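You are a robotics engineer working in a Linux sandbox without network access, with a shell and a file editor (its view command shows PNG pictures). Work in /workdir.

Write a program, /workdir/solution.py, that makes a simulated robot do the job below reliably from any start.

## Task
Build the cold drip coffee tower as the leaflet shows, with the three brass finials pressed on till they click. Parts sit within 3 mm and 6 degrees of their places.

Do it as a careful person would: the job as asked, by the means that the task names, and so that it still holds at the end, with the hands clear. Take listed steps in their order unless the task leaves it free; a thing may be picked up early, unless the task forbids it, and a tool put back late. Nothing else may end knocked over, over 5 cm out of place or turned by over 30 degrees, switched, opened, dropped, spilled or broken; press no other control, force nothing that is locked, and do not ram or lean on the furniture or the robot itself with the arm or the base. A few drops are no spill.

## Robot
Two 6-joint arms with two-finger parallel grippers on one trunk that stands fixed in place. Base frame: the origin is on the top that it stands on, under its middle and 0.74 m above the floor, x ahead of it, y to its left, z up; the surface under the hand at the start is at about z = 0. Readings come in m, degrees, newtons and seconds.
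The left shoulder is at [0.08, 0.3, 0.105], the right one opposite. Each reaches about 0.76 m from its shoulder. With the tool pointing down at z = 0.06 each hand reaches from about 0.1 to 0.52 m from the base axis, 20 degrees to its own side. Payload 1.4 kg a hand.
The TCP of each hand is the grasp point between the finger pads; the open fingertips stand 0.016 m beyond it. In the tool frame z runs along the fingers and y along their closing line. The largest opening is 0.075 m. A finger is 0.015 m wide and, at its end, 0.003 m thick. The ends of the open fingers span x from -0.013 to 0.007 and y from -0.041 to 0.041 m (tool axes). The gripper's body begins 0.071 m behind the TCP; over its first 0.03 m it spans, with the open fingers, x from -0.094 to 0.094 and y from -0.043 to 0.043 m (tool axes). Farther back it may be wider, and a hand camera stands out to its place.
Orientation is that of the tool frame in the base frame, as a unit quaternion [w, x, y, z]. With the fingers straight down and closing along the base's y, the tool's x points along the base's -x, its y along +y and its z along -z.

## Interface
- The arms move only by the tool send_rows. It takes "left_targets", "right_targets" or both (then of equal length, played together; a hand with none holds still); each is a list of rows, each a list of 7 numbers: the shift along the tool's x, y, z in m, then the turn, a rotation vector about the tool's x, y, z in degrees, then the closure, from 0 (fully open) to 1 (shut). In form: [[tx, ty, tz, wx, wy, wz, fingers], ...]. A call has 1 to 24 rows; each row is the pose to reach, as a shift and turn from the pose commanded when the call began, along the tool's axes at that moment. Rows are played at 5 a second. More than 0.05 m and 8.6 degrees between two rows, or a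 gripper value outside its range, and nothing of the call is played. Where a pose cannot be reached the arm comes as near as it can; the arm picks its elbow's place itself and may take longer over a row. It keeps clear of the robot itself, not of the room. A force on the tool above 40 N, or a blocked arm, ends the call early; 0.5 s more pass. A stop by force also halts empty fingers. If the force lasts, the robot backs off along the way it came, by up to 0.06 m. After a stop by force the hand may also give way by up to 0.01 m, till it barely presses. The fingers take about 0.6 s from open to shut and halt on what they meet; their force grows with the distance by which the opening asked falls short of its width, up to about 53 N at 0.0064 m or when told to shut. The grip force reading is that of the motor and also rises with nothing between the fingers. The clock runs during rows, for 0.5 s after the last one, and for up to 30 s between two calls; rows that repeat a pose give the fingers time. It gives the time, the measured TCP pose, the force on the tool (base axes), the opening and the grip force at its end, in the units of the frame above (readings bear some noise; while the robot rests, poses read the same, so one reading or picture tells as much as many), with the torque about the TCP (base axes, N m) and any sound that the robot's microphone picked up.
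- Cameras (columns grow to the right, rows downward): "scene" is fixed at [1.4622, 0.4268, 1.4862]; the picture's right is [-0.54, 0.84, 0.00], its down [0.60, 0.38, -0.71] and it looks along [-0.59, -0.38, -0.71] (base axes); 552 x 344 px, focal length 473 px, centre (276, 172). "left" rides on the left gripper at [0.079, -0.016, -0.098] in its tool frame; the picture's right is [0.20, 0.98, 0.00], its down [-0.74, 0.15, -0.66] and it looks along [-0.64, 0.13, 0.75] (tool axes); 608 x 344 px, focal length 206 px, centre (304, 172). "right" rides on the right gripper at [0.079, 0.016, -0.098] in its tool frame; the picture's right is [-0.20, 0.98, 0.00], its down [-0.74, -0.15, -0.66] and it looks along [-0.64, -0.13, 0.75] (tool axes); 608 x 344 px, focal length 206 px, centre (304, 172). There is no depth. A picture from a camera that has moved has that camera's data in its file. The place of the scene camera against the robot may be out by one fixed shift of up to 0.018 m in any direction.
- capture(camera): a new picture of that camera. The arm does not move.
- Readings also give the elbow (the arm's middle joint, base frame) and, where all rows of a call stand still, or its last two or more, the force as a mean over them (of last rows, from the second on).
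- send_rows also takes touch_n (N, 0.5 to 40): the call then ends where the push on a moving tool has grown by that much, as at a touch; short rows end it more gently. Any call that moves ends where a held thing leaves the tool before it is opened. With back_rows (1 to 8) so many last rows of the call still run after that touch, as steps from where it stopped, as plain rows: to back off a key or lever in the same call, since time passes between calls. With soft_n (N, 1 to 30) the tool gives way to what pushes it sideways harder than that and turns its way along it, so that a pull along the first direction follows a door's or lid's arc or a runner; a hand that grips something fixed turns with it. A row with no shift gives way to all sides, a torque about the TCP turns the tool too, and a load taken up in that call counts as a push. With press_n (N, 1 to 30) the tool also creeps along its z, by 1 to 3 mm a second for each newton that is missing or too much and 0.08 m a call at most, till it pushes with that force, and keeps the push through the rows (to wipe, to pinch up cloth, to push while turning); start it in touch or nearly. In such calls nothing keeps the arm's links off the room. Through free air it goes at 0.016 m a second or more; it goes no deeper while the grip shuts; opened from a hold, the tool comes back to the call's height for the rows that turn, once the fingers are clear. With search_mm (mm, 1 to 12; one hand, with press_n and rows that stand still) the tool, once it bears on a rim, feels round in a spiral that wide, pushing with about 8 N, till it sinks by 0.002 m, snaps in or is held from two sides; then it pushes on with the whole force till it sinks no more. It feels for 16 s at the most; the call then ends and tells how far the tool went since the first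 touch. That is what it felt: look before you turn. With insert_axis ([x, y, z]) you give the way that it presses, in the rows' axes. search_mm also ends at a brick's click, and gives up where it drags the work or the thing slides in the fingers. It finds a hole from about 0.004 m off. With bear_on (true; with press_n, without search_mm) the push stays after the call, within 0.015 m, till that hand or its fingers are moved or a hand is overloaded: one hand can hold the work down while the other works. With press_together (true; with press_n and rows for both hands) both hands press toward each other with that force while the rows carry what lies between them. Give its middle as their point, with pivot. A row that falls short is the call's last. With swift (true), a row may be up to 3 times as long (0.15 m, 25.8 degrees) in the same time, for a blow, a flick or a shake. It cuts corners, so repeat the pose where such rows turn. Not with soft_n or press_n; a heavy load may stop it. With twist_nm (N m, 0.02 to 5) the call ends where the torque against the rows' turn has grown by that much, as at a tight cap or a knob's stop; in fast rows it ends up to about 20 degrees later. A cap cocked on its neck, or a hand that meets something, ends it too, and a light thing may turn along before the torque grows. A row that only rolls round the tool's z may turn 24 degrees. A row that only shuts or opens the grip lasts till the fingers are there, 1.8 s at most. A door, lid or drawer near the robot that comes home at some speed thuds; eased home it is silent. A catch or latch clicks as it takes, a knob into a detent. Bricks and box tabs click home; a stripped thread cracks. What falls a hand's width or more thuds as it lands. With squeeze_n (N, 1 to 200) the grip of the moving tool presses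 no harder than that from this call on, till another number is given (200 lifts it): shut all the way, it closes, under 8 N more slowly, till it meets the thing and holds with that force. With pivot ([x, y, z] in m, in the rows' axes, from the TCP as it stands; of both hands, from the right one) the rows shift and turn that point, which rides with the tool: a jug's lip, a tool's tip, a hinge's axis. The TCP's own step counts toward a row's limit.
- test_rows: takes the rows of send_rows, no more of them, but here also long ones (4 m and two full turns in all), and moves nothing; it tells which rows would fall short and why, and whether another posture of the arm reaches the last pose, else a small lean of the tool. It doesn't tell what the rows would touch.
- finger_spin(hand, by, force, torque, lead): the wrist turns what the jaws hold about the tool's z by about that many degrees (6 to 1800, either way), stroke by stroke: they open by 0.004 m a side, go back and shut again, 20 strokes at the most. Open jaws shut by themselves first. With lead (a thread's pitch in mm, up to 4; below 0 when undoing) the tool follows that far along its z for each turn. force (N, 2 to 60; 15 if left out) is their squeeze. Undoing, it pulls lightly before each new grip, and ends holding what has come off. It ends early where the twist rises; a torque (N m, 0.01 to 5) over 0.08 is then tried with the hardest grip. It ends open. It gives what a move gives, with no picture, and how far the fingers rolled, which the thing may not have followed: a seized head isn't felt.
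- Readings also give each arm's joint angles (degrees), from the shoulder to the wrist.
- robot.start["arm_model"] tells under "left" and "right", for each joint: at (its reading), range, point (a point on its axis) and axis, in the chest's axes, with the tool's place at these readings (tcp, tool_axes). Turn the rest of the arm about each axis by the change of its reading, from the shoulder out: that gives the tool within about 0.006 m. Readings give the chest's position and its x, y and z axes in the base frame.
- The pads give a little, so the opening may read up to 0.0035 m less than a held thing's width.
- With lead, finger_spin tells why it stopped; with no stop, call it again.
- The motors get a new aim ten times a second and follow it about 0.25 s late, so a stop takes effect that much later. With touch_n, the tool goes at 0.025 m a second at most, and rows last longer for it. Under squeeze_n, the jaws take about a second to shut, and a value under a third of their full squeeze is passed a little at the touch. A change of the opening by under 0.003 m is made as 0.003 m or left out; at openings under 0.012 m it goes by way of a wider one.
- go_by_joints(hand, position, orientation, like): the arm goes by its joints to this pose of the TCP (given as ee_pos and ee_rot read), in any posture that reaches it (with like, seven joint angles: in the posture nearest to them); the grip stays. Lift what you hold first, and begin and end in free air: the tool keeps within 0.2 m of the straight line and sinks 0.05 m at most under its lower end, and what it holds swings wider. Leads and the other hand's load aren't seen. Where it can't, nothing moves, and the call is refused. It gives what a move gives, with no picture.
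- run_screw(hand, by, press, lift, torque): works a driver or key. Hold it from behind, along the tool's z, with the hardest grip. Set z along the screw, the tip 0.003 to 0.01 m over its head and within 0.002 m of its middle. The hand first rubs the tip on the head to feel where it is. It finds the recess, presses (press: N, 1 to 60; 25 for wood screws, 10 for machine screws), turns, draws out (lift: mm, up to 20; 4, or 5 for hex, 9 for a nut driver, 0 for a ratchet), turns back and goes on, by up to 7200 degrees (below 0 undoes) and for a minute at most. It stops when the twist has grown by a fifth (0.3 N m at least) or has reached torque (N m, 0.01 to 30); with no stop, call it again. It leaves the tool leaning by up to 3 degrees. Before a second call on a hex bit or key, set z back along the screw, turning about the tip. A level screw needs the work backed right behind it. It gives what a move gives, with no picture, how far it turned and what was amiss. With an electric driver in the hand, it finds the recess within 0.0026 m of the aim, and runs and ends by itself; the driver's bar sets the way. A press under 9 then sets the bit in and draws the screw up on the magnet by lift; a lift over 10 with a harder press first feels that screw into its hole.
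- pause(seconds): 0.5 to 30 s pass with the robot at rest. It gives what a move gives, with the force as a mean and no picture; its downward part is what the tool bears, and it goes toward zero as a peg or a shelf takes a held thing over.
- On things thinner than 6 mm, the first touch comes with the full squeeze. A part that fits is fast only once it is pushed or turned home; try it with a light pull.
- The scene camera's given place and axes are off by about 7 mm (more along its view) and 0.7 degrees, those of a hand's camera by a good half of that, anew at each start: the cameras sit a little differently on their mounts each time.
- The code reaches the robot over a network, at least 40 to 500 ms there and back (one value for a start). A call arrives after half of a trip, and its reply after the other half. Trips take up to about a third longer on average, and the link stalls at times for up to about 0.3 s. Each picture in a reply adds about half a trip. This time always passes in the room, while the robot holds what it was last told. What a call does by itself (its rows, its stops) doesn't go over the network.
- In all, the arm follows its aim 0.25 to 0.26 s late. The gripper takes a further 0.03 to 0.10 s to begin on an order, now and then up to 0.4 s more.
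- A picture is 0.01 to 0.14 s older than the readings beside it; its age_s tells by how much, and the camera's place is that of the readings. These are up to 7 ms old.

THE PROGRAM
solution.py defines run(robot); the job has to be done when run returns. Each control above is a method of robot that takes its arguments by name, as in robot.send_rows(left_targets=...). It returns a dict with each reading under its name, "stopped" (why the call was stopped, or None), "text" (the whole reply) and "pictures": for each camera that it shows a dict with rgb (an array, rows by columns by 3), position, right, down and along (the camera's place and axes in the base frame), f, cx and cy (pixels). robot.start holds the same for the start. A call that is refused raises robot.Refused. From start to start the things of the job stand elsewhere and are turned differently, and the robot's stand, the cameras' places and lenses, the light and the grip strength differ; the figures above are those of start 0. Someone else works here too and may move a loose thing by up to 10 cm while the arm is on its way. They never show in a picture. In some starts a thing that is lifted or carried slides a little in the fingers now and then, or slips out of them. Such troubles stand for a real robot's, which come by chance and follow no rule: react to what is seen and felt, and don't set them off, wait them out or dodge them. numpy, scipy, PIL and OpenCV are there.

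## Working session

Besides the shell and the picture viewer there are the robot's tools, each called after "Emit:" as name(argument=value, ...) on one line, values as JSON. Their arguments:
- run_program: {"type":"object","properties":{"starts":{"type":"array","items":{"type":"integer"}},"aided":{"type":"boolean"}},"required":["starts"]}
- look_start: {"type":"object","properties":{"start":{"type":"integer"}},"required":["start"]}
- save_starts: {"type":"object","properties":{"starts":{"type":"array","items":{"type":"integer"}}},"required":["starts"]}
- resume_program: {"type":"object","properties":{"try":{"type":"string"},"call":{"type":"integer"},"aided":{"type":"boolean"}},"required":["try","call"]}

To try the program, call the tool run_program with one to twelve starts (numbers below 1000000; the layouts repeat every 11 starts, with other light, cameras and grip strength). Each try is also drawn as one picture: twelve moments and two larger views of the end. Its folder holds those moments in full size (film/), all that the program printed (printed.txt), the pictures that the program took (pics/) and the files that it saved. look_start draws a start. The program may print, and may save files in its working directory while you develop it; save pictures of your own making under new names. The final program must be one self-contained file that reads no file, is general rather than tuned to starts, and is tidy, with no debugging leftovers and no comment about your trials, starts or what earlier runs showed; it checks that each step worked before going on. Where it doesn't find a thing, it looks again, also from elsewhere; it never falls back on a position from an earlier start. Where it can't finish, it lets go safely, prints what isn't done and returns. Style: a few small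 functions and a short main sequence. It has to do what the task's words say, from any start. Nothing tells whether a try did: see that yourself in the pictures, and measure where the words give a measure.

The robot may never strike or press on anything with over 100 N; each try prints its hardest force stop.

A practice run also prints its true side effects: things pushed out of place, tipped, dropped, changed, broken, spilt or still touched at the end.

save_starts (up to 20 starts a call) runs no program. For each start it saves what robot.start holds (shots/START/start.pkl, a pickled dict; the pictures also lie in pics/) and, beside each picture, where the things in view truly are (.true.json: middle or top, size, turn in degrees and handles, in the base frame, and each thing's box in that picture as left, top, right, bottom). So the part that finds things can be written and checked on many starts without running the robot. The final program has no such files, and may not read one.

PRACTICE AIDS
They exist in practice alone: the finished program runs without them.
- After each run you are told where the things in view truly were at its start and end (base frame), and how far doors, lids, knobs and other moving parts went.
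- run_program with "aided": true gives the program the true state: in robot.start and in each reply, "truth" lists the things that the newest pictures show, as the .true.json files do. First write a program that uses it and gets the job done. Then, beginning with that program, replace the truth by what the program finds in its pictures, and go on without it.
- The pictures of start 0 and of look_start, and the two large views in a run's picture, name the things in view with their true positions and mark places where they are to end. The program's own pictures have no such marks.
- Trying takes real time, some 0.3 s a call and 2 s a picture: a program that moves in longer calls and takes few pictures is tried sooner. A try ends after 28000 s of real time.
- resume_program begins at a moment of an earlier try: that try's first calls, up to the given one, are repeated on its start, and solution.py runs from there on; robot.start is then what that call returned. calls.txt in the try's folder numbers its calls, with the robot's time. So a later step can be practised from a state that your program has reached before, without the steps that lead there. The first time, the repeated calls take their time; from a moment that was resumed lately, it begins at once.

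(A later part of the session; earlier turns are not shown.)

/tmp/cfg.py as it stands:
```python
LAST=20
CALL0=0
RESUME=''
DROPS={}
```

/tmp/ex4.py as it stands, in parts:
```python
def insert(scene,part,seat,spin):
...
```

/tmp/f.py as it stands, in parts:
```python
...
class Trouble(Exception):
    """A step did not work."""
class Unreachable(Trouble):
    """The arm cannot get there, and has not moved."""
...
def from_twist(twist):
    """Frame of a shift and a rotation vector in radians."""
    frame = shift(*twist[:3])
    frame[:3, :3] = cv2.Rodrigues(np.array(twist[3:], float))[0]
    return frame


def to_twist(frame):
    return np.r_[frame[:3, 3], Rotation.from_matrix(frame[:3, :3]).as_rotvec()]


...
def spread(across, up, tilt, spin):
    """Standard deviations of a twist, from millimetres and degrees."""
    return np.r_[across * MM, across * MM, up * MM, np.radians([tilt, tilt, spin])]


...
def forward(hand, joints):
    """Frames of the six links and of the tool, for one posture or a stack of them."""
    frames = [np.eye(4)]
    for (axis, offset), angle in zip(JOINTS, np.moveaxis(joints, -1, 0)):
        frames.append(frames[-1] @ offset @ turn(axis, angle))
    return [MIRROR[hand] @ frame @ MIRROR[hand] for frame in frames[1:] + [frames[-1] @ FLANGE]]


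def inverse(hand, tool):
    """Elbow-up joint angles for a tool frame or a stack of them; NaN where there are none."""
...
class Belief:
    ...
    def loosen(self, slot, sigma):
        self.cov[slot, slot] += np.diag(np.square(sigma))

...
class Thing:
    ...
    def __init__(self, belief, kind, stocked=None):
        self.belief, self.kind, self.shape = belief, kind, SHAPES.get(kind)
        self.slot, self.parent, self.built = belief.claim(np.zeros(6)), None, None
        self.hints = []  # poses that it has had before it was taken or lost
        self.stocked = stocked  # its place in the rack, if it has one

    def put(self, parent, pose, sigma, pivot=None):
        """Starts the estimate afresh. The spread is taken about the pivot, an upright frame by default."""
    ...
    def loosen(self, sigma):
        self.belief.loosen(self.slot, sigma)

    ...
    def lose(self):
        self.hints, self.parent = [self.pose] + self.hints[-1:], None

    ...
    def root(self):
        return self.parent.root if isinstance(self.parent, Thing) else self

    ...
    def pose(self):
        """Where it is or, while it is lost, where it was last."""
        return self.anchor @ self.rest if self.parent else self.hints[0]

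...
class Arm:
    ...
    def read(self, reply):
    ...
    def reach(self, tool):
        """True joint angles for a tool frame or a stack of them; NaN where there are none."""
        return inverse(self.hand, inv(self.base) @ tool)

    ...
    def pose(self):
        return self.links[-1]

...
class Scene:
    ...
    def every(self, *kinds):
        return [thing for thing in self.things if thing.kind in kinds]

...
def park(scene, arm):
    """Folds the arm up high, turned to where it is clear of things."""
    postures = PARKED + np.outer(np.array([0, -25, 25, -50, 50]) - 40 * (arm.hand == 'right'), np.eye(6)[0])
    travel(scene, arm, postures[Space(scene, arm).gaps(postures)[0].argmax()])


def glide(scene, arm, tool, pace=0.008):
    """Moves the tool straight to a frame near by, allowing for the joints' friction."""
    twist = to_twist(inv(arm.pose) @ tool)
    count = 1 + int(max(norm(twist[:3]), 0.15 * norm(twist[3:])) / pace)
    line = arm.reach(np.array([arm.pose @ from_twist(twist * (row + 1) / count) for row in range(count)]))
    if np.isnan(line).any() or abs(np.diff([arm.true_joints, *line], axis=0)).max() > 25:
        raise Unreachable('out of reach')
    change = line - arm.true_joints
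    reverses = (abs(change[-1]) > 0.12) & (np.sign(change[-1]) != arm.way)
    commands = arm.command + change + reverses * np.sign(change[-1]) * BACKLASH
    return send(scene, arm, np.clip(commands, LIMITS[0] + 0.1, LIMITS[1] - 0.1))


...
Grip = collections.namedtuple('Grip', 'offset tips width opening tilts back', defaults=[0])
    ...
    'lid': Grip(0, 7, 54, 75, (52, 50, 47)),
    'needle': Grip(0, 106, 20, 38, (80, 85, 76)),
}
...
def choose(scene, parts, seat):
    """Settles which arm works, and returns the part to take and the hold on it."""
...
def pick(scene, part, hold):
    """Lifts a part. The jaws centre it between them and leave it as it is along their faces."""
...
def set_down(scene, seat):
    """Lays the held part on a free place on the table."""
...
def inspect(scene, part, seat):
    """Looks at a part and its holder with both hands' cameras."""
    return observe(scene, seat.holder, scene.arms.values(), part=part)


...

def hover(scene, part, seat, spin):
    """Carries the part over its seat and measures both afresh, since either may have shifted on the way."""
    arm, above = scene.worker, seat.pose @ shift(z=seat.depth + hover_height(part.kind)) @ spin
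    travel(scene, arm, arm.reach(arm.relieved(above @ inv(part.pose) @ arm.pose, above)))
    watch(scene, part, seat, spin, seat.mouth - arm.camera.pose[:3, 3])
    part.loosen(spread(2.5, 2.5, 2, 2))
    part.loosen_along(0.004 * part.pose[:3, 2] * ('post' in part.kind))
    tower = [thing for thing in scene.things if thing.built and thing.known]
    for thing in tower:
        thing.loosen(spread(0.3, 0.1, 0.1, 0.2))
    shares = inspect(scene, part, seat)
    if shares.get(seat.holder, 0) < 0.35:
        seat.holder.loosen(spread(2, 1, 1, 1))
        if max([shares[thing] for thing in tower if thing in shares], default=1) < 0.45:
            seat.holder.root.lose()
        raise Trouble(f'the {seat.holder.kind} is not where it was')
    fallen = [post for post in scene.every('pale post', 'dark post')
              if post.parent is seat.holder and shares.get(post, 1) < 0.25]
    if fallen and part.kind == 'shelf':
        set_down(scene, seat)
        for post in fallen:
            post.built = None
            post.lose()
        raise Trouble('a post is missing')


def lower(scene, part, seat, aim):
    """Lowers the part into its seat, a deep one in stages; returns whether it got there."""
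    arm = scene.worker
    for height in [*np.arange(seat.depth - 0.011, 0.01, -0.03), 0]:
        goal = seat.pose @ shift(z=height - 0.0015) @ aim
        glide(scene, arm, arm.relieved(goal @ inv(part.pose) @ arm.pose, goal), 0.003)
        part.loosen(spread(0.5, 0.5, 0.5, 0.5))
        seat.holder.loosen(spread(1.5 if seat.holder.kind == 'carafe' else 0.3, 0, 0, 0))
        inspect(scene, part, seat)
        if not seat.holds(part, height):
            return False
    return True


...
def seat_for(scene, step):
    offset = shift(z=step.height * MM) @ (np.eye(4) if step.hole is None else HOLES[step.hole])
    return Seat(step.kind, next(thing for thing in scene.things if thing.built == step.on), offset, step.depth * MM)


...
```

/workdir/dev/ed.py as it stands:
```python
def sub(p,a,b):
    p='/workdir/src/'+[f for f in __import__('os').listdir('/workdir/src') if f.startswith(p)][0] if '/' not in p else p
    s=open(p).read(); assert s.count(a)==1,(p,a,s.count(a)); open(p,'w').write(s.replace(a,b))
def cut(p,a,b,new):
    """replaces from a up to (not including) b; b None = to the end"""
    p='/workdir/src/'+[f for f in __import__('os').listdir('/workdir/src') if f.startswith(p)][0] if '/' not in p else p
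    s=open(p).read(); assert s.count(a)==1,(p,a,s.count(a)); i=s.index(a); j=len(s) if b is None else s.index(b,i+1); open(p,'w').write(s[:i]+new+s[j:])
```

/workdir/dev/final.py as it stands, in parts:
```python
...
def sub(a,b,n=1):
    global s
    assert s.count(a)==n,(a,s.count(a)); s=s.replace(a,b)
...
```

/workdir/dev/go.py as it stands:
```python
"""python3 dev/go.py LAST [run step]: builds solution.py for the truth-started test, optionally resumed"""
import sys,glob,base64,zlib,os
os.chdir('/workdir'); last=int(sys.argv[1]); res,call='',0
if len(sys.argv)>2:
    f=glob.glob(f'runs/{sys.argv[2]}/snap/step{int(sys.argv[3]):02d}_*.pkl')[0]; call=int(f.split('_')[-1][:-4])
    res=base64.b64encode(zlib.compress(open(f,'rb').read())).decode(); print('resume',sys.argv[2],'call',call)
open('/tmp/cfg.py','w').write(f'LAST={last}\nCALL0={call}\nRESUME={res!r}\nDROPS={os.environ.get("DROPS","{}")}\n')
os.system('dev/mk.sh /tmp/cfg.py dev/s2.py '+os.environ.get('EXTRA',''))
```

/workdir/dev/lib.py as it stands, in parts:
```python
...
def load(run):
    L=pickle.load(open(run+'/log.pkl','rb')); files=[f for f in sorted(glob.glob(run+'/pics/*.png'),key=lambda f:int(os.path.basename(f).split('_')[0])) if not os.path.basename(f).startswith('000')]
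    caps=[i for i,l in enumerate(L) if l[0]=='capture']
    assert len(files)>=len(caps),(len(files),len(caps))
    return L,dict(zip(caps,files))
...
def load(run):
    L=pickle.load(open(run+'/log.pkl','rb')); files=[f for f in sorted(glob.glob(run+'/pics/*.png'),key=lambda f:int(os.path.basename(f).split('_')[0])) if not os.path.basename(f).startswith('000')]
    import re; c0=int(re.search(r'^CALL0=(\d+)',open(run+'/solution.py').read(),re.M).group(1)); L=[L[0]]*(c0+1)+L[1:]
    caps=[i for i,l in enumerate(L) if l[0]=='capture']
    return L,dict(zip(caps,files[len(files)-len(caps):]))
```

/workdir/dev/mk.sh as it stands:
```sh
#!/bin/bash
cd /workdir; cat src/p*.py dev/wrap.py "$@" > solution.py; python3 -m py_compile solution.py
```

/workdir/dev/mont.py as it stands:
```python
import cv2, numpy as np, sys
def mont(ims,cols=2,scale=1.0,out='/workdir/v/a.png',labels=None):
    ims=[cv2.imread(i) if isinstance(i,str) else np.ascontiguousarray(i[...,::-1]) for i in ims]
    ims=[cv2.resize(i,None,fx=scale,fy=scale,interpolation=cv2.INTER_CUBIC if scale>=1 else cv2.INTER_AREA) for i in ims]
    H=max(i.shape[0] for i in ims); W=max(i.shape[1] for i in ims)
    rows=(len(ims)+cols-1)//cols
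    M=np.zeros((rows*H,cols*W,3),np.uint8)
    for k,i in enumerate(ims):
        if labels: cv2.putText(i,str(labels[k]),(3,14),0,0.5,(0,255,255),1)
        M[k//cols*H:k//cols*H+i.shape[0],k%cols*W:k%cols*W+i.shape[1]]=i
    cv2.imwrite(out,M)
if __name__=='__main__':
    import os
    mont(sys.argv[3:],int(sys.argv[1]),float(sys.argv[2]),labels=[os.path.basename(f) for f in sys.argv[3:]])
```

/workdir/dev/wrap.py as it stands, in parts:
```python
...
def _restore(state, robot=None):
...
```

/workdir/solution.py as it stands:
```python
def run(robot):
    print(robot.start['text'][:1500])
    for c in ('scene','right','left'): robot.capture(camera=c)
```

```bash
cd /workdir; cat > /tmp/e.py <<'EOF'
exec(open('/workdir/dev/ed.py').read())
sub('p8',"Grip(0, 106, 20, 38, (80, 85, 76))","Grip(0, 106, 20, 38, (87, 89))")
cut('p6',"def glide(","    change = line - arm.true_joints",'''def straight(arm, twist, shares):
    """The postures at these shares of a straight move of the tool, and the longest stride of a joint among them."""
    line = arm.reach(np.array([arm.pose @ from_twist(twist * share) for share in shares]))
    stride = abs(np.diff([arm.true_joints, *line], axis=0)).max()
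    if not stride < 25:
        raise Unreachable('out of reach')
    return line, stride


def glide(scene, arm, tool, pace=0.008):
    """Moves the tool straight to a frame near by, allowing for the joints' friction.

    Where the joints have far to turn for it, they get more rows, and time to come to rest.
    """
    twist = to_twist(inv(arm.pose) @ tool)
    count = 1 + int(max(norm(twist[:3]), 0.15 * norm(twist[3:])) / pace)
    line, stride = straight(arm, twist, np.linspace(0, 1, count + 1)[1:])
    if stride > 3:
        line, _ = straight(arm, twist, [*np.linspace(0, 1, int(count * stride / 1.5) + 1)[1:], 1, 1])
''')
cut('p8',"    tower = [thing for thing in scene.things if thing.built and thing.known]","def lower(",'''    for thing in scene.things:
        if thing.built and thing.known:
            thing.loosen(spread(0.3, 0.1, 0.1, 0.2))
    check_bearers(scene, part, seat, inspect(scene, part, seat, 'hover'))


''')
sub('p8',"def hover(scene, part, seat, spin):",'''def check_bearers(scene, part, seat, shares):
    """Raises unless all that is to bear the part has been seen. What is gone from the tower is to be built anew."""
    holder = seat.holder
    borne = [thing for thing in scene.things if thing.built and thing.parent is holder]
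    gone = [post for post in borne if part.kind == 'shelf' and 'post' in post.kind and shares.get(post, 1) < 0.25]
    holder.unseen = holder.unseen + 1 if shares.get(holder, 0) < 0.35 else 0
    if holder.unseen:
        holder.loosen(spread(2, 1, 1, 1))
        if max([share for thing, share in shares.items() if thing.built], default=1) < 0.45:
            holder.root.lose()
        if holder.unseen < 2 or borne or not holder.known or holder is holder.root:
            raise Trouble(f'the {holder.kind} is not where it was')
        gone = [holder]
    if gone:
        set_down(scene, seat)
        for thing in gone:
            thing.built, thing.unseen = None, 0
            thing.lose()
        raise Trouble(f'a {gone[0].kind} is gone from the tower')


def hover(scene, part, seat, spin):''')
sub('p3',"        self.stocked = stocked  # its place in the rack, if it has one\n","        self.stocked = stocked  # its place in the rack, if it has one\n        self.unseen = 0  # how many times running it has not been seen where it should bear a part\n")
EOF
python3 /tmp/e.py; python3 dev/final.py /tmp/f.py; cat dev/wrap.py | head -70; ls /tmp/ex*.py
```

```text
unused top set()
unused attrs set() set()
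1984 lines; over 130: [] over 120: 0


# ======== development wrapper
import pickle as _pickle, time as _time, os as _os, traceback as _tb, sys as _sys
np.set_printoptions(precision=4, suppress=True, linewidth=200)
DEV = {'n': 0, 'log': [], 'scene': None, 'truth': None, 't0': _time.time(), 'snap': True, 'time_s': 0, 'fits': []}
class _Proxy:
    def __init__(s, robot):
        s.robot, s.start, s.Refused = robot, robot.start, robot.Refused
        DEV['truth'] = robot.start.get('truth'); DEV['log'].append(('start', {}, robot.start))
    def __getattr__(s, name):
        def call(**kw):
            r = getattr(s.robot, name)(**kw); DEV['n'] += 1
            DEV['time_s'] = r.get('time_s', DEV['time_s'])
            if r.get('truth'): DEV['truth'] = r['truth']
            q = dict(r); q['pictures'] = {c: {k: v for k, v in p.items() if k != 'rgb'} for c, p in (r.get('pictures') or {}).items()}
            DEV['log'].append((name, kw, q))
            if r.get('stopped'): say('STOPPED', r['stopped'])
            for line in r.get('text', '').split('\n'):
                if 'heard' in line or 'short' in line: say('TEXT', line)
            return r
        return call
def say(*a):
    with open('say.txt', 'a') as f: print(f"[{DEV['n']} {DEV['time_s']:.0f}s {_time.time()-DEV['t0']:.0f}r]", *a, file=f)
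def _state(scene):
    own = [t for a in scene.arms.values() for t in (a.camera, a.fingers)]
    objs = [scene.belief] + list(scene.arms.values()) + own + scene.things + [scene.mast.camera, scene.mast]
    ref = lambda v: ('@', objs.index(v)) if isinstance(v, (Thing, Arm, Belief, Mast)) else v
    dump = lambda o: {k: ref(v) for k, v in o.__dict__.items() if k not in ('shape', 'cached', 'robot', 'reply', 'arms', 'things')}
    return [dump(o) for o in objs + [scene]]
def _restore(state, robot=None):
    scene = Scene.__new__(Scene)
    objs = [Belief.__new__(Belief)] + [Arm.__new__(Arm) for _ in range(2)] + [Thing.__new__(Thing) for _ in range(len(state) - 4)]
    mast = 'mast' in state[-1]
    if mast: objs[-1] = Mast.__new__(Mast)
    for o, d in zip(objs + [scene], state):
        o.__dict__.update({k: objs[v[1]] if isinstance(v, tuple) and len(v) == 2 and isinstance(v[0], str) and v[0] == '@' else v for k, v in d.items()})
    if mast: objs = objs[:-2]
    for t in objs[3:]: t.shape = SHAPES.get(t.kind); t.__dict__.setdefault('hints', [])
    scene.__dict__.setdefault('site', None); scene.__dict__.setdefault('failures', 0)
    for a in objs[1:3]: a.cached = (None, None); a.fingers.shape = jaws(round(a.opening, 4)); a.reply = {a.hand + '_joint angles': np.insert(a.joints, 2, 0), a.hand + '_opening': a.opening}
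    scene.reply = {**objs[1].reply, **objs[2].reply}
    scene.robot, scene.arms, scene.things = robot, {a.hand: a for a in objs[1:3]}, objs[7:]
    scene.__dict__.setdefault('worker', scene.arms['right']); scene.belief.cov = scene.belief.cov.astype(float); scene.__dict__.setdefault('clicks', 0); scene.__dict__.setdefault('knocks', 0)
    scene.__dict__.setdefault('ground', [t.pose[:2, 3] for t in scene.things if t.known and t.root is t and t.kind != 'leaflet'])
    return scene
def snapshot(scene, name):
    _os.makedirs('snap', exist_ok=True); _pickle.dump(_state(scene), open(f'snap/{name}.pkl', 'wb'))
_look = look
def look(scene, arm):
    view = _look(scene, arm); DEV['scene'] = scene
    if DEV['snap']: snapshot(scene, f"{DEV['n']:03d}_{arm.hand}")
    return view
def truths():
    T = DEV['truth'] or []; return T['things'] if isinstance(T, dict) else T
def finish():
    _pickle.dump(DEV['log'], open('log.pkl', 'wb')); print('cpu', round(_time.process_time()), 'real', round(_time.time() - DEV['t0']))
/tmp/ex1.py
/tmp/ex2.py
/tmp/ex3.py
/tmp/ex4.py
```

```bash
cd /workdir; sed -i "s/t.__dict__.setdefault('hints', \[\])/t.__dict__.setdefault('hints', []); t.__dict__.setdefault('unseen', 0)/" dev/wrap.py; python3 dev/go.py 20 049_start100 19; tail -5 solution.py
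```

```text
resume 049_start100 call 884
            for arm in scene.arms.values(): park(scene,arm)
        else: _run(robot)
    except _Enough: print('enough')
    except Exception as e: say(_tb.format_exc()); print('CRASH',repr(e)[:200])
    finally: robot.capture(camera='scene'); finish()
```

Emit:
resume_program(try="049_start100", call=884)

```text
start 100: the program ran to its end; ended at 1728 s after 49 calls; force stops 0; side effects: none; picture: runs/052_start100/film.png
truly, at the start (base frame, m): tower base middle [0.219, -0.272, 0.012], turned 81.0 degrees; drip dish middle [0.428, -0.171, 0.008], turned 99.0 degrees; small carafe middle [0.303, -0.104, 0.044], turned 74.0 degrees; white funnel middle [0.204, -0.096, 0.012], turned 115.0 degrees; pale post middle [0.241, -0.617, 0.091], turned 99.0 degrees; dark post middle [0.249, -0.667, 0.091], turned 99.0 degrees; pale post middle [0.191, -0.625, 0.091], turned 99.0 degrees; dark post middle [0.199, -0.675, 0.091], turned 99.0 degrees; pale post middle [0.142, -0.633, 0.091], turned 99.0 degrees; dark post middle [0.15, -0.683, 0.091], turned 99.0 degrees; tower shelf middle [0.403, -0.516, 0.006], turned 101.0 degrees; tower shelf middle [0.165, -0.475, 0.006], turned 93.0 degrees; coffee cylinder middle [0.436, 0.003, 0.048], turned 103.0 degrees; steel filter middle [0.335, 0.007, 0.031], turned 76.0 degrees; red spreader middle [0.189, 0.018, 0.01], turned 89.0 degrees; water globe middle [0.397, 0.11, 0.049], turned 104.0 degrees
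truly, at the end (base frame, m): tower base middle [0.254, -0.258, 0.012], turned 59.0 degrees; drip dish middle [0.268, -0.266, 0.027], turned 90.0 degrees; small carafe middle [0.268, -0.267, 0.066], turned 44.0 degrees; pale post middle [0.211, -0.232, 0.093], turned 166.0 degrees; dark post middle [0.266, -0.335, 0.23], turned -106.0 degrees; pale post middle [0.328, -0.235, 0.093], turned 164.0 degrees; dark post middle [0.329, -0.235, 0.23], turned -121.0 degrees; pale post middle [0.267, -0.335, 0.093], turned -105.0 degrees; dark post middle [0.211, -0.231, 0.23], turned -92.0 degrees; tower shelf middle [0.268, -0.284, 0.282], turned 178.0 degrees; tower shelf middle [0.254, -0.258, 0.155], turned 58.0 degrees; coffee cylinder middle [0.268, -0.268, 0.189], turned 71.0 degrees; steel filter middle [0.269, -0.267, 0.196], turned 46.0 degrees; red spreader middle [0.269, -0.268, 0.239], turned 29.0 degrees; water globe middle [0.269, -0.267, 0.321], turned 59.0 degrees; globe lid middle [0.268, -0.268, 0.372], turned -4.0 degrees
undone []
cpu 11 real 92
```

```bash
cd /workdir; cat runs/052_start100/say.txt | cut -c1-220; cat > /tmp/ex5.py <<'EOF'
_dev_step = dev_step
def dev_step(scene, i, step):
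    _dev_step(scene, i, step)
    if step.name == 'needle' and not DEV.get('taken'):
        DEV['taken'] = True
        lid = scene.every('lid')[0]; seat = seat_for(scene, STEPS[i - 1])
        park(scene, scene.arms['left'])
        pick(scene, *choose(scene, [lid], seat)); set_down(scene, seat)
        say('LID REMOVED TO', lid.pose[:3, 3])
        lid.put(seat.holder, seat.pose, spread(1, 0.5, 0.5, 1)); lid.hints = []
EOF
EXTRA=/tmp/ex5.py python3 dev/go.py 20 049_start100 19
```

```text
[884 0s 0r] STEP needle
[886 1630s 3r] choose needle [87.      1.1829  0.3061] [ 0.1177 -0.6913  0.0039] 3
[890 1640s 7r] pick [ nan 0.57] [  1.4  -2.8  39.7   9.1  -7.4 -12.9]
[892 1642s 9r] pick [ nan 0.82] [ 0.8  2.8 14.3  6.2 -0.4  0.5]
[895 1647s 10r] closed 0.0187 [-0.4 -1.  -0.8 -2.6  1.8 -2.2]
[897 1651s 12r] rise 27.3 1.3 [0.3, -0.2, -1.0]
[899 1653s 14r] lifted 0.0187 0.68 [ 1.1  0.1 -0.5 -0.7  3.1 -1.1]
[905 1671s 26r] hover [ nan 0.79 0.93 0.6 ] [  8.7  -1.6 130.7] 3.7 sd [1.6 2.2 0.9] lag [-0.4 -0.5  1.  -2.  -0.6 -0.8]
[910 1680s 33r] near [ nan 0.59 0.91 0.58] [  1.3   0.2 113.3] 1.3 sd [1.4 2.  0.6] lag [-0.  -0.1 -0.2  0.2 -0.2  0.9]
[914 1691s 41r] near2 [ nan 0.65 0.81 0.75] [ -0.5  -0.  114.7] 0.6 sd [0.5 0.7 0.5] lag [-0.1 -0.1 -0.1  0.1 -0.2  0.6]
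[917 1695s 46r] down [ nan 0.66 0.75 0.79] [-1.  -1.2 92.6] 0.6 sd [0.6 0.9 0.5] lag [-0.2 -0.5  0.8 -0.9 -0.4 -0.5]
[920 1700s 56r] down [0.8  0.64 0.77 0.73] [-0.5 -1.  60.7] 0.3 sd [0.4 0.3 0.3] lag [-1.5 -0.4  0.6 -1.5 -1.4 -1.1]
[923 1705s 69r] down [0.8  0.45 0.81 0.59] [-0.   0.8 30.5] 0.1 sd [0.3 0.2 0.3] lag [ 0.4 -0.5  0.3 -0.4  0.9  0.4]
[926 1710s 82r] down [0.47 0.45 0.72 0.6 ] [-1.9 -0.7 -0.3] 1.5 sd [0.5 0.3 0.6] lag [ 0.3 -0.3  0.1 -1.   0.6 -1. ]
[930 1716s 88r] after [0.65 0.75 0.86 0.72] [-0.   1.1  0.2] 0.2 sd [0.3 0.3 0.3] lag [-0.2  0.3 -0.6  0.5  0.1 -0.2]
resume 049_start100 call 884
```

Emit:
resume_program(try="049_start100", call=884)

```text
start 100: the program ran to its end; ended at 2498 s after 285 calls; force stops 0; side effects: none; picture: runs/053_start100/film.png
truly, at the start (base frame, m): tower base middle [0.219, -0.272, 0.012], turned 81.0 degrees; drip dish middle [0.428, -0.171, 0.008], turned 99.0 degrees; small carafe middle [0.303, -0.104, 0.044], turned 74.0 degrees; white funnel middle [0.204, -0.096, 0.012], turned 115.0 degrees; pale post middle [0.241, -0.617, 0.091], turned 99.0 degrees; dark post middle [0.249, -0.667, 0.091], turned 99.0 degrees; pale post middle [0.191, -0.625, 0.091], turned 99.0 degrees; dark post middle [0.199, -0.675, 0.091], turned 99.0 degrees; pale post middle [0.142, -0.633, 0.091], turned 99.0 degrees; dark post middle [0.15, -0.683, 0.091], turned 99.0 degrees; tower shelf middle [0.403, -0.516, 0.006], turned 101.0 degrees; tower shelf middle [0.165, -0.475, 0.006], turned 93.0 degrees; coffee cylinder middle [0.436, 0.003, 0.048], turned 103.0 degrees; steel filter middle [0.335, 0.007, 0.031], turned 76.0 degrees; red spreader middle [0.189, 0.018, 0.01], turned 89.0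 degrees; water globe middle [0.397, 0.11, 0.049], turned 104.0 degrees
truly, at the end (base frame, m): tower base middle [0.254, -0.258, 0.012], turned 59.0 degrees; drip dish middle [0.268, -0.266, 0.027], turned 90.0 degrees; small carafe middle [0.268, -0.267, 0.066], turned 44.0 degrees; pale post middle [0.211, -0.232, 0.093], turned 166.0 degrees; dark post middle [0.267, -0.335, 0.23], turned -106.0 degrees; pale post middle [0.328, -0.235, 0.093], turned 164.0 degrees; dark post middle [0.329, -0.235, 0.23], turned -121.0 degrees; pale post middle [0.267, -0.335, 0.093], turned -105.0 degrees; dark post middle [0.211, -0.231, 0.23], turned -92.0 degrees; tower shelf middle [0.268, -0.284, 0.282], turned 178.0 degrees; tower shelf middle [0.254, -0.258, 0.155], turned 58.0 degrees; coffee cylinder middle [0.268, -0.268, 0.189], turned 71.0 degrees; steel filter middle [0.27, -0.267, 0.196], turned 46.0 degrees; red spreader middle [0.269, -0.268, 0.239], turned 29.0 degrees; water globe middle [0.269, -0.267, 0.321], turned 59.0 degrees; globe lid middle [0.412, -0.469, 0.009], turned -12.0 degrees
needle: the lid is not where it was
needle: stopped in row 24 (right hand): the arm was blocked; the commanded pose is now the measured one
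needle: the needle is not in its place
needle: there is no way to hold the needle
needle: the needle is not to be found
needle: there is no way to hold the needle
needle: there is no way to hold the needle
needle: there is no way to hold the needle
undone ['needle']
cpu 203 real 552
```

```bash
cd /workdir; cat runs/053_start100/say.txt | cut -c1-220 | head -70
```

```text
[884 0s 0r] STEP needle
[886 1630s 3r] choose lid [52.      0.8234  0.5383] [ 0.2794 -0.2682  0.361 ] 1
[889 1633s 4r] pick [ nan 0.92] [-0.6  2.2 28.8 83.4  6.3 -7.1]
[891 1635s 5r] pick [ nan 0.94] [-0.5 -0.  12.7 13.6 -2.9 -1.8]
[894 1641s 9r] closed 0.0548 [-0.6 -0.6 -0.8 -1.3 -1.1 -1.7]
[896 1643s 12r] lifted 0.0548 0.62 [  0.6   0.2  -1.   10.6 -18.4 -18.9]
[896 1643s 18r] free place 98 3.019873578496424
[905 1667s 32r] laid 0.8709677419354839 [ 0.4193 -0.4663  0.    ] 0.0
[905 1667s 32r] LID REMOVED TO [ 0.4193 -0.4663  0.    ]
[906 1669s 33r] choose needle [87.      1.1829  0.2835] [ 0.1173 -0.691   0.0039] 3
[909 1676s 36r] pick [ nan 0.82] [  5.5   1.6  38.6   9.9 -13.4   8.6]
[911 1678s 38r] pick [ nan 0.78] [-1.  -1.7 12.4 -4.8 11.2  2.7]
[913 1682s 39r] closed 0.0187 [ 0.3  0.9  0.9  0.2  3.  -3.9]
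[915 1686s 41r] rise 28.9 1.1 [-0.7, 0.6, -3.7]
[917 1688s 43r] lifted 0.0187 0.87 [ 0.4  0.2  0.  -0.3 -6.2 -3.5]
[923 1704s 54r] hover [ nan 0.65 0.08 0.73] [  5.    0.5 134.6] 2.4 sd [1.4 2.8 1.5] lag [-1.   0.   0.1 -2.  -0.9 -1.4]
[923 1704s 54r] TROUBLE needle the lid is not where it was 
[931 1726s 68r] hover [ nan 0.63 0.14 0.67] [  8.5  -3.8 116.7] 3.9 sd [3.2 3.8 1.6] lag [-1.  -0.7  1.8 -3.  -0.7 -1.1]
[931 1726s 99r] free place 29 2.7807412263623545
[932 1762s 116r] STOPPED stopped in row 24 (right hand): the arm was blocked; the commanded pose is now the measured one
[932 1762s 116r] TROUBLE needle stopped in row 24 (right hand): the arm was blocked; the commanded pose is now the measured one 
[939 1785s 131r] hover [ nan 0.58 0.42 0.28] [ -3.7   3.1 148. ] 10.1 sd [7.6 8.1 4.5] lag [-11.3  -3.8   6.1  -1.4 -10.8   2.5]
[944 1792s 137r] near [ nan 0.64 0.03 0.54] [ -3.5  -3.3 115.8] 3.8 sd [3.3 4.5 2.4] lag [-6.  -4.5  7.1 -5.  -5.5 -0.3]
[948 1802s 143r] slide? [0.59 0.54 0.53 0.63 0.59 0.31 0.16 0.24] 2.0
[948 1802s 143r] near2 [ nan 0.78 0.   0.62] [  0.9  -3.4 115.6] 4.8 sd [3.4 3.4 1.7] lag [-5.9 -4.3  7.  -4.8 -5.5 -0.2]
[953 1811s 149r] slide? [0.43 0.39 0.41 0.44 0.28 0.21 0.12 0.2 ] 1.7
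[953 1811s 149r] near [ nan 0.74 0.12 0.29] [-12.9   3.9 115. ] 1.7 sd [4.5 3.9 1.9] lag [-5.8 -2.8  2.8 -0.2 -5.6  1.5]
[957 1821s 156r] near2 [ nan 0.75 0.49 0.44] [ -8.1   0.4 114.3] 3.6 sd [1.2 3.  1.2] lag [-5.8 -2.8  3.  -1.2 -5.6  1.3]
[962 1828s 160r] near [ nan 0.71 0.44 0.43] [  2.7  -3.9 104.5] 1.1 sd [1.3 3.3 1.4] lag [-6.4 -2.5  3.8 -2.5 -5.4  0.5]
[966 1837s 166r] near2 [ nan 0.71 0.16 0.88] [  3.1  -3.1 107.5] 1.8 sd [1.1 2.4 1.1] lag [-6.4 -2.4  3.7 -2.5 -5.6  0.5]
[969 1841s 169r] down [ nan 0.68 0.12 0.75] [ 0.2  3.4 89.4] 0.4 sd [1.5 2.5 1.1] lag [-6.  -1.6  1.5 -0.4 -5.4  1.4]
[972 1845s 172r] slide? [0.66 0.57 0.59 0.68 0.64 0.35 0.21 0.33] 0.8
[972 1845s 172r] down [0.58 0.77 0.18 0.79] [-0.1 -3.2 58.2] 1.7 sd [0.9 0.2 0.3] lag [-5.  -1.8  2.2 -1.8 -4.6  0.5]
[975 1850s 176r] down [0.32 0.75 0.03 0.77] [-0.7 -0.1 32.4] 0.6 sd [1.  0.9 0.4] lag [-5.7 -1.7  1.7 -0.3 -5.5  1.6]
[978 1854s 181r] down [0.21 0.55 0.04 0.69] [-0.4 -2.3 -1.4] 0.9 sd [0.9 0.9 0.5] lag [-4.2 -1.2  1.   0.2 -3.6  1.7]
[982 1860s 186r] after [0.56 0.05 0.09 0.2 ] [ 0. -0.  0.] 0.0 sd [3.3 3.  2. ] lag [-6.  -1.5  1.6  0.2 -5.6  0.7]
[982 1860s 186r] TROUBLE needle the needle is not in its place 
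[993 1904s 214r] find need:0.42@0.293,-0.289,0.290 L86 need:0.39@0.295,-0.288,0.279 L81* need:0.38@0.201,-0.266,0.028 L86 need:0.34@0.370,-0.221,0.163 L86 need:0.33@0.183,-0.232,0.028 L86 need:0.32@0.291,-0.370,0.028 L86
[1023 1997s 281r] find need:0.47@0.102,-0.404,0.002 L86 need:0.42@0.357,-0.251,0.028 L86 need:0.42@0.102,-0.405,0.006 L90* need:0.40@0.220,-0.263,0.289 L86 need:0.37@0.359,-0.247,0.023 L85* need:0.34@0.279,-0.269,0.279 L
[1025 2023s 290r] find need:0.55@0.100,-0.403,0.002 L86 need:0.33@0.102,-0.403,0.006 L89* need:0.14@0.101,-0.281,0.002 L86 need:0.06@0.101,-0.281,0.002 L86*
[1026 2025s 293r] TROUBLE needle there is no way to hold the needle 
[1041 2070s 318r] find need:0.38@0.100,-0.404,0.002 L86 need:0.29@-0.008,-0.552,-0.001 L88* need:0.28@0.101,-0.398,0.002 L87* need:0.27@0.192,-0.253,0.028 L86 need:0.27@0.322,-0.293,0.163 L86 need:0.27@-0.007,-0.549,0.00
[1072 2160s 379r] find need:0.37@0.103,-0.403,0.002 L86 need:0.35@0.317,-0.261,0.290 L86 need:0.34@0.380,-0.308,0.008 L73* need:0.32@-0.001,-0.662,0.002 L86 need:0.31@0.346,-0.316,0.028 L86 need:0.29@0.296,-0.693,0.024 L
[1072 2160s 379r] TROUBLE needle the needle is not to be found 
[1090 2239s 412r] find need:0.62@0.100,-0.403,0.002 L86 need:0.47@-0.007,-0.599,-0.002 L86* need:0.47@-0.005,-0.596,0.002 L86 need:0.35@-0.002,-0.421,0.002 L86 need:0.34@0.342,-0.271,0.028 L86 need:0.28@-0.005,-0.542,0.0
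[1093 2254s 418r] find need:0.44@0.100,-0.403,0.002 L86 need:0.17@0.102,-0.402,0.003 L85* need:0.12@0.100,-0.280,0.002 L86 need:0.04@0.100,-0.280,0.002 L86*
[1094 2256s 421r] TROUBLE needle there is no way to hold the needle 
[1110 2305s 450r] find need:0.43@-0.004,-0.557,0.002 L86 need:0.40@-0.004,-0.601,0.002 L86 need:0.36@0.344,-0.215,0.028 L86 need:0.35@-0.005,-0.602,0.006 L89* need:0.31@-0.005,-0.558,0.009 L91* need:0.31@0.340,-0.215,0.0
[1139 2380s 499r] find need:0.65@0.101,-0.404,0.002 L86 need:0.63@0.101,-0.402,0.002 L86 need:0.61@0.100,-0.403,0.001 L88* need:0.58@0.100,-0.404,-0.000 L88* need:0.42@0.229,-0.592,0.024 L86 need:0.41@0.112,-0.768,0.024 
[1141 2406s 507r] find need:0.56@0.101,-0.402,0.002 L86 need:0.53@0.101,-0.404,0.001 L88* need:0.14@0.102,-0.282,0.002 L86 need:0.06@0.102,-0.282,0.002 L86*
[1142 2409s 510r] TROUBLE needle there is no way to hold the needle 
[1161 2476s 542r] find need:0.61@0.101,-0.403,0.002 L86 need:0.41@0.102,-0.402,-0.001 L88* need:0.39@-0.143,-0.413,0.002 L86 need:0.37@-0.004,-0.444,0.002 L86 need:0.29@-0.144,-0.413,0.002 L89* need:0.28@-0.005,-0.538,0.
[1163 2484s 546r] find need:0.44@0.101,-0.403,0.002 L86 need:0.38@0.102,-0.401,-0.001 L88* need:0.17@0.100,-0.280,0.002 L86 need:0.09@0.100,-0.280,0.002 L86*
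[1164 2486s 548r] TROUBLE needle there is no way to hold the needle 
```

```bash
cd /workdir; cat > /tmp/q.py <<'EOF'
import pickle,sys,numpy as np
np.set_printoptions(precision=3,suppress=True,linewidth=200)
L=pickle.load(open('runs/053_start100/log.pkl','rb'))
for n,(name,kw,r) in enumerate(L):
    c=n+884
    if 930<=c<=937 and name!='capture':
        print(c,name,list(kw),r.get('time_s'),r.get('stopped'))
        print('  j',r['right_joint angles'],r['right_ee_pos'],r['right_ft_force'],r['right_ft_torque'])
        if c in(932,933,934):
            print(r['text'][:900])
            print(np.array(kw[list(kw)[0]]))
EOF
python3 /tmp/q.py; sed -n '/^93[0-9] /p' runs/053_start100/calls.txt | cut -c1-200
```

```text
932 send_rows ['right_targets'] 1762.5 stopped in row 24 (right hand): the arm was blocked; the commanded pose is now the measured one
  j [-41.1, -27.0, 0.0, 120.8, 34.9, 96.0, 71.0] [0.3245, -0.4988, 0.2205] [-2.2, 0.0, -4.5] [-0.03, -0.09, 0.05]
time_s: 1762.5
left_ee_pos: [0.3019, -0.1587, 0.4293]
left_ee_rot: [0.765, 0.602, -0.231, -0.001]
left_ft_force: [0.0, 0.1, 0.0]
left_ft_torque: [-0.01, 0.0, 0.02]
left_opening: 0.0117
left_grip_force: 0.0
left_joint angles: [48.3, 11.3, 0.0, 93.4, -35.3, 28.8, -92.7]
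left_elbow: [0.1081, 0.246, 0.3641]
right_ee_pos: [0.3245, -0.4988, 0.2205]
right_ee_rot: [0.43, 0.759, 0.484, 0.066]
right_ft_force: [-2.2, 0.0, -4.5]
right_ft_torque: [-0.03, -0.09, 0.05]
right_opening: 0.0187
right_grip_force: 51.8
right_joint angles: [-41.1, -27.0, 0.0, 120.8, 34.9, 96.0, 71.0]
right_elbow: [-0.015, -0.2341, 0.34]
right joints allow a turn about the tool's z of: [40.0, -200.0]
chest position: [-0.0, 0.0001, 0.1049]
chest axes: [[1.0, 0.0, 0.0], [0.0, 1.0, 0.0], [0.0, 0.0, 1.0]]
stops so far: 1
stopped in row 24 (right hand): the arm was blocked; the commanded pose is now the measured one
[[ -0.001   0.008   0.001  -0.803   0.014   1.81    1.   ]
 [ -0.003   0.008   0.002  -0.721  -0.227   4.206   1.   ]
 [ -0.007   0.008   0.003  -0.63   -0.681   7.784   1.   ]
 [ -0.013   0.018   0.009  -0.701  -1.804  11.563   1.   ]
 [ -0.025   0.018   0.019   1.196  -4.747  13.678   1.   ]
 [ -0.041   0.014   0.03    3.236  -8.73   15.781   1.   ]
 [ -0.056   0.008   0.041   5.316 -13.136  17.071   1.   ]
 [ -0.073  -0.001   0.051   7.516 -18.087  17.747   1.   ]
 [ -0.09   -0.014   0.059   9.859 -23.518  17.766   1.   ]
 [ -0.098  -0.029   0.069  12.264 -27.327  18.074   1.   ]
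 [ -0.079  -0.046   0.091  15.086 -26.416  19.593   1.   ]
 [ -0.059  -0.068   0.11   18.142 -25.153  21.816   1.   ]
 [ -0.039  -0.093   0.124  21.301 -23.812  24.531   1.   ]
 [ -0.019  -0.12    0.134  24.559 -22.542  27.783   1.   ]
 [  0.002  -0.148   0.14   27.963 -21.413  31.584   1.   ]
 [  0.032  -0.167   0.149  30.927 -18.267  34.571   1.   ]
 [  0.063  -0.187   0.155  34.165 -15.105  38.031   1.   ]
 [  0.094  -0.205   0.158  37.449 -12.256  41.734   1.   ]
 [  0.124  -0.222   0.157  40.734  -9.722  45.598   1.   ]
 [  0.152  -0.237   0.154  43.978  -7.498  49.548   1.   ]
 [  0.18   -0.251   0.149  47.357  -5.447  53.793   1.   ]
 [  0.208  -0.264   0.142  50.862  -3.583  58.319   1.   ]
 [  0.234  -0.275   0.134  54.25   -2.019  62.809   1.   ]
 [  0.258  -0.283   0.125  57.491  -0.727  67.207   1.   ]]
933 send_rows ['right_targets'] 1764.3 None
  j [-39.8, -25.8, 0.0, 114.1, 40.6, 96.9, 71.1] [0.3266, -0.4941, 0.246] [-2.6, 0.9, -4.0] [-0.08, -0.06, 0.07]
time_s: 1764.3
left_ee_pos: [0.3019, -0.1588, 0.4293]
left_ee_rot: [0.765, 0.602, -0.231, -0.001]
left_ft_force: [0.0, -0.2, 0.4]
left_ft_torque: [-0.03, 0.0, 0.0]
left_opening: 0.0117
left_grip_force: 0.0
left_joint angles: [48.3, 11.3, 0.0, 93.4, -35.3, 28.8, -92.7]
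left_elbow: [0.1081, 0.246, 0.3641]
right_ee_pos: [0.3266, -0.4941, 0.246]
right_ee_rot: [0.43, 0.756, 0.49, 0.064]
right_ft_force: [-2.6, 0.9, -4.0]
right_ft_torque: [-0.08, -0.06, 0.07]
right_opening: 0.0187
right_grip_force: 51.6
right_joint angles: [-39.8, -25.8, 0.0, 114.1, 40.6, 96.9, 71.1]
right_elbow: [-0.0131, -0.2392, 0.3429]
right joints allow a turn about the tool's z of: [40.0, -200.0]
chest position: [-0.0, 0.0001, 0.1049]
chest axes: [[1.0, 0.0, 0.0], [0.0, 1.0, 0.0], [0.0, 0.0, 1.0]]
stops so far: 1
[[-0.002  0.004 -0.002 -0.038 -0.01   0.007  1.   ]
 [-0.003  0.007 -0.005 -0.039 -0.007  0.01   1.   ]
 [-0.004  0.01  -0.007 -0.039 -0.004  0.014  1.   ]
 [-0.005  0.013 -0.01  -0.04  -0.001  0.017  1.   ]
 [-0.006  0.016 -0.012 -0.041  0.002  0.02   1.   ]]
934 send_rows ['left_targets'] 1770.1 None
  j [-39.9, -25.8, 0.0, 113.8, 40.5, 96.8, 71.0] [0.3268, -0.4951, 0.2476] [-0.6, 1.3, -1.3] [-0.02, 0.02, -0.02]
time_s: 1770.1
left_ee_pos: [0.4055, 0.2739, 0.4448]
left_ee_rot: [0.612, 0.244, 0.752, 0.022]
left_ft_force: [-1.4, -1.0, -4.6]
left_ft_torque: [0.03, -0.1, 0.03]
left_opening: 0.0117
left_grip_force: 0.0
left_joint angles: [-0.2, -14.5, 0.0, 71.1, 48.5, 74.5, -24.2]
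left_elbow: [0.0141, 0.3001, 0.3611]
right_ee_pos: [0.3268, -0.4951, 0.2476]
right_ee_rot: [0.431, 0.755, 0.489, 0.065]
right_ft_force: [-0.6, 1.3, -1.3]
right_ft_torque: [-0.02, 0.02, -0.02]
right_opening: 0.0187
right_grip_force: 51.9
right_joint angles: [-39.9, -25.8, 0.0, 113.8, 40.5, 96.8, 71.0]
right_elbow: [-0.0131, -0.2392, 0.3429]
left joints allow a turn about the tool's z of: [90.0, -140.0]
chest position: [-0.0, 0.0001, 0.1049]
chest axes: [[1.0, 0.0, 0.0], [0.0, 1.0, 0.0], [0.0, 0.0, 1.0]]
stops so far: 1
[[  0.007   0.003  -0.006   0.452   1.458  -1.173   0.84 ]
 [  0.015   0.003  -0.014   1.178   3.388  -3.08    0.84 ]
 [  0.024   0.004  -0.025   1.96    5.668  -5.302   0.84 ]
 [  0.038   0.006  -0.041   3.046   9.308  -8.782   0.84 ]
 [  0.052   0.008  -0.062   4.103  13.698 -12.866   0.84 ]
 [  0.064   0.01   -0.081   4.857  17.828 -16.601   0.84 ]
 [  0.075   0.013  -0.104   5.43   22.382 -20.598   0.84 ]
 [  0.084   0.016  -0.126   5.746  27.013 -24.535   0.84 ]
 [  0.09    0.02   -0.149   5.803  31.715 -28.403   0.84 ]
 [  0.095   0.024  -0.173   5.597  36.48  -32.191   0.84 ]
 [  0.098   0.028  -0.194   5.17   40.93  -35.609   0.84 ]
 [  0.098   0.033  -0.218   4.448  45.799 -39.217   0.84 ]
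 [  0.097   0.038  -0.241   3.454  50.712 -42.714   0.84 ]
 [  0.094   0.043  -0.264   2.183  55.662 -46.09    0.84 ]
 [  0.089   0.049  -0.286   0.633  60.641 -49.333   0.84 ]
 [  0.083   0.054  -0.305  -1.05   65.254 -52.198   0.84 ]
 [  0.074   0.061  -0.326  -3.147  70.263 -55.149   0.84 ]
 [  0.064   0.067  -0.346  -5.533  75.273 -57.928   0.84 ]
 [  0.052   0.074  -0.364  -8.21   80.275 -60.52    0.84 ]
 [  0.04    0.08   -0.38  -10.941  84.875 -62.733   0.84 ]
 [  0.026   0.087  -0.396 -14.184  89.829 -64.921   0.84 ]
 [  0.01    0.093  -0.411 -17.722  94.74  -66.874   0.84 ]
 [ -0.007   0.1    -0.424 -21.556  99.595 -68.575   0.84 ]
 [ -0.024   0.106  -0.435 -25.357 104.013 -69.903   0.84 ]]
935 send_rows ['left_targets'] 1773.2 None
  j [-39.9, -25.8, 0.0, 113.8, 40.5, 96.8, 71.0] [0.3268, -0.4952, 0.2478] [-0.9, -0.2, -1.7] [0.02, -0.01, 0.0]
936 send_rows ['right_targets'] 1779.3 None
  j [68.3, -14.2, 0.0, 28.0, 75.6, 159.9, 13.9] [0.2375, -0.2666, 0.572] [-0.8, 0.4, 1.7] [-0.02, 0.0, -0.01]
937 send_rows ['left_targets'] 1784.8 None
  j [68.2, -14.2, 0.0, 28.1, 75.5, 159.0, 13.9] [0.2376, -0.264, 0.5719] [0.1, -0.3, -0.5] [0.0, 0.0, -0.02]
930 1725.8 s capture
931 1726.3 s capture
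932 1762.5 s send_rows
933 1764.3 s send_rows
934 1770.1 s send_rows
935 1773.2 s send_rows
936 1779.3 s send_rows
937 1784.8 s send_rows
938 1785.1 s capture
939 1785.7 s capture
```

```bash
cd /workdir; cat dev/lib.py | head -40; ls runs/053_start100/snap | head -60 | tr '\n' ' '; grep -l "arm was blocked" runs/*/say.txt runs/*/printed.txt | tr '\n' ' '
```

```text
import sys, os, glob, pickle, time
sys.path.insert(0,'/workdir/dev'); os.chdir('/workdir')
for _f in sorted(glob.glob('/workdir/src/p*.py')): exec(compile(open(_f).read(),_f,'exec'))
np.set_printoptions(precision=4,suppress=True,linewidth=200)
from mont import mont
def overlay(view,things,S=2,crop=None,gamma=0.8,marks=True):
    im=cv2.resize((255*(view.picture['rgb']/255.)**gamma).astype(np.uint8),None,fx=S,fy=S,interpolation=cv2.INTER_CUBIC)
    for t in things:
        if not t.parent: continue
        P,uv,n,m,room=view.contour(t)
        if not len(P): continue
        off,b=view.edges(uv,n,m,room,1.5)
        for p,o,bb in zip(uv,off,b):
            c=(0,255,0) if abs(o)<0.8 and bb>0.35 else (255,0,0)
            cv2.circle(im,tuple((((p+0.5)*S-0.5)*16).astype(int).tolist()),int(16*(0.6 if S<3 else 1)),c,-1,cv2.LINE_AA,4)
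    if crop is not None: x0,y0,x1,y1=[int(v*S) for v in crop]; im=im[max(y0,0):y1,max(x0,0):x1]
    return im
KIND={'tower base':'base','tower shelf':'shelf','drip dish':'drip dish','small carafe':'carafe','white funnel':'funnel','pale post':'pale post','dark post':'dark post','coffee cylinder':'coffee cylinder','steel filter':'filter','red spreader':'spreader','water globe':'globe','globe lid':'lid','drip needle':'needle','brass finial':'finial'}
def truth_pose(t):
    k=KIND.get(t['name'])
    if k is None: return None,None
    c=np.array(t['centre']); T=shift(c[0],c[1],t['foot_top_z'][0])
    if k in('base','shelf'): T=T@turn('z',t['yaw']+90)@shift(x=-0.01675)
    return k,T
def tlist(r):
    T=r['truth']; return T['things'] if isinstance(T,dict) else T
def replay(run):
    """yields (index, merged reply, hand, picture) for captures; calls on_read for moves"""
    L=pickle.load(open(run+'/log.pkl','rb')); return L
exec(open('/workdir/dev/wrap.py').read()); look=_look
class Still:
    def __init__(s,start): s.start=start
def load(run):
    L=pickle.load(open(run+'/log.pkl','rb')); files=[f for f in sorted(glob.glob(run+'/pics/*.png'),key=lambda f:int(os.path.basename(f).split('_')[0])) if not os.path.basename(f).startswith('000')]
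    caps=[i for i,l in enumerate(L) if l[0]=='capture']
    assert len(files)>=len(caps),(len(files),len(caps))
    return L,dict(zip(caps,files))
def picture(L,files,i):
    h=L[i][1]['camera']; return dict(L[i][2]['pictures'][h],rgb=cv2.imread(files[i])[...,::-1].copy())
def views(run,scene=None):
1001_right.pkl 1004_right.pkl 1007_right.pkl 1010_right.pkl 1012_right.pkl 1017_left.pkl 1019_left.pkl 1021_left.pkl 1025_right.pkl 1031_right.pkl 1033_right.pkl 1036_right.pkl 1039_right.pkl 1041_right.pkl 1044_right.pkl 1046_right.pkl 1048_right.pkl 1050_right.pkl 1053_right.pkl 1055_right.pkl 1058_right.pkl 1060_right.pkl 1063_right.pkl 1067_left.pkl 1069_left.pkl 1071_left.pkl 1076_right.pkl 1079_right.pkl 1083_right.pkl 1086_right.pkl 1090_right.pkl 1093_right.pkl 1098_right.pkl 1100_right.pkl 1104_right.pkl 1108_right.pkl 1110_right.pkl 1112_right.pkl 1115_right.pkl 1117_right.pkl 1119_right.pkl 1121_right.pkl 1123_right.pkl 1126_right.pkl 1128_right.pkl 1130_right.pkl 1134_left.pkl 1136_left.pkl 1138_left.pkl 1141_right.pkl 1146_right.pkl 1148_right.pkl 1152_right.pkl 1155_right.pkl 1161_right.pkl 1163_right.pkl 889_right.pkl 891_right.pkl 896_right.pkl 899_right.pkl runs/022_start23/say.txt runs/024_start23/say.txt runs/024_start27/say.txt runs/035_start56/say.txt runs/037_start78/say.txt runs/039_start78/say.txt runs/053_start100/say.txt runs/017_start5/printed.txt runs/019_start6/printed.txt runs/022_start23/printed.txt runs/024_start23/printed.txt runs/024_start27/printed.txt runs/035_start56/printed.txt runs/037_start78/printed.txt runs/039_start78/printed.txt runs/048_start100/printed.txt runs/051_start100/printed.txt runs/053_start100/printed.txt 
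```

```bash
cd /workdir; cat > /tmp/q.py <<'EOF'
import sys; sys.path.insert(0,'/workdir/dev')
from lib import *
from lib import _restore
L=pickle.load(open('runs/053_start100/log.pkl','rb'))
sc=_restore(pickle.load(open('runs/053_start100/snap/931_right.pkl','rb')))
a=sc.arms['right']; print('cmd',a.command,'joints',a.joints)
rows=np.array(L[932-884][1]['right_targets'])
T0=forward('right',a.command)[6]
T=np.array([T0@from_twist(np.r_[r[:3],np.radians(r[3:6])]) for r in rows])
J=inverse('right',T)
for j,t in zip(J,T): print(j.round(1),t[:3,3].round(3))
r=L[932-884][2]; print('reached',np.array(r['right_joint angles'])[[0,1,3,4,5,6]],r['right_ee_pos'], L[931-884][2].get('time_s'), r['time_s'])
print(a.command, a.true_joints)
EOF
python3 /tmp/q.py; grep -H "arm was blocked" runs/*/say.txt | grep STOPPED | cut -c1-150; cat runs/051_start100/printed.txt
```

```text
runs/022_start23/say.txt:[664 1019s 825r] STOPPED stopped in row 15 (right hand): the arm was blocked (forearm on something outside); the commanded po
runs/024_start23/say.txt:[804 1318s 1018r] STOPPED stopped in row 9 (right hand): the arm was blocked; the commanded pose is now the measured one
runs/024_start23/say.txt:[805 1321s 1019r] STOPPED stopped in row 9 (right hand): the arm was blocked; the commanded pose is now the measured one
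runs/024_start23/say.txt:[817 1352s 1067r] STOPPED stopped in row 12 (right hand): the arm was blocked (hand on something outside); the commanded pose
runs/024_start23/say.txt:[823 1363s 1089r] STOPPED stopped in row 10 (right hand): the arm was blocked (hand on something outside); the commanded pose
runs/024_start23/say.txt:[829 1374s 1118r] STOPPED stopped in row 10 (right hand): the arm was blocked (hand on something outside); the commanded pose
runs/024_start27/say.txt:[687 1082s 921r] STOPPED stopped in row 3 (right hand): the arm was blocked (hand on something outside); the commanded pose i
runs/024_start27/say.txt:[702 1103s 945r] STOPPED stopped in row 4 (right hand): the arm was blocked (hand on something outside); the commanded pose i
runs/024_start27/say.txt:[715 1126s 970r] STOPPED stopped in row 10 (right hand): the arm was blocked (hand on something outside); the commanded pose 
runs/035_start56/say.txt:[744 1164s 1038r] STOPPED stopped in row 9 (right hand): the arm was blocked; the commanded pose is now the measured one
runs/037_start78/say.txt:[857 1279s 694r] STOPPED stopped in row 5 (right hand): the arm was blocked; the commanded pose is now the measured one
runs/037_start78/say.txt:[869 1305s 714r] STOPPED stopped in row 4 (right hand): the arm was blocked; the commanded pose is now the measured one
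runs/037_start78/say.txt:[967 1396s 813r] STOPPED stopped in row 5 (right hand): the arm was blocked; the commanded pose is now the measured one
runs/039_start78/say.txt:[755 1175s 10r] STOPPED stopped in row 9 (right hand): the arm was blocked; the commanded pose is now the measured one
runs/039_start78/say.txt:[769 1197s 23r] STOPPED stopped in row 4 (right hand): the arm was blocked; the commanded pose is now the measured one
runs/039_start78/say.txt:[853 1245s 62r] STOPPED stopped in row 6 (right hand): the arm was blocked; the commanded pose is now the measured one
runs/053_start100/say.txt:[932 1762s 116r] STOPPED stopped in row 24 (right hand): the arm was blocked; the commanded pose is now the measured one
time_s: 1309.8
left_ee_pos: [0.2524, 0.3711, 0.4182]
left_ee_rot: [0.503, -0.162, 0.845, 0.087]
left_ft_force: [-0.3, 0.1, 0.4]
left_ft_torque: [0.01, -0.02, 0.05]
left_opening: 0.0117
left_grip_force: 0.0
left_joint angles: [-20.4, -25.1, 0.0, 64.1, 79.7, 90.2, 1.2]
left_elbow: [-0.026, 0.2681, 0.3439]
right_ee_pos: [0.3812, 0.1043, 0.1558]
right_ee_rot: [0.49, -0.321, 0.784, 0.205]
right_ft_force: [2.0, -0.9, -0.1]
right_ft_torque: [0.01, 0.03, 0.06]
right_opening: 0.0722
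right_grip_force: 0.0
right_joint angles: [53.8, 12.3, 0.0, 105.8, -2.0, 98.0, 4.3]
right_elbow: [0.1052, -0.2381, 0.363]
right joints allow a turn about the tool's z of: [110.0, -120.0]
chest position: [-0.0, 0.0001, 0.1049]
chest axes: [[1.0, 0.0, 0.0], [0.0, 1.0, 0.0], [0.0, 0.0, 1.0]]
stops so far: 1
stopped in row 17 (right hand): the arm was blocked; the commanded pose is now the measured oneTraceback (most recent call last):
  File "/tmp/q.py", line 5, in <module>
    sc=_restore(pickle.load(open('runs/053_start100/snap/931_right.pkl','rb')))
                            ~~~~^^^^^^^^^^^^^^^^^^^^^^^^^^^^^^^^^^^^^^^^^^^^^
FileNotFoundError: [Errno 2] No such file or directory: 'runs/053_start100/snap/931_right.pkl'
```

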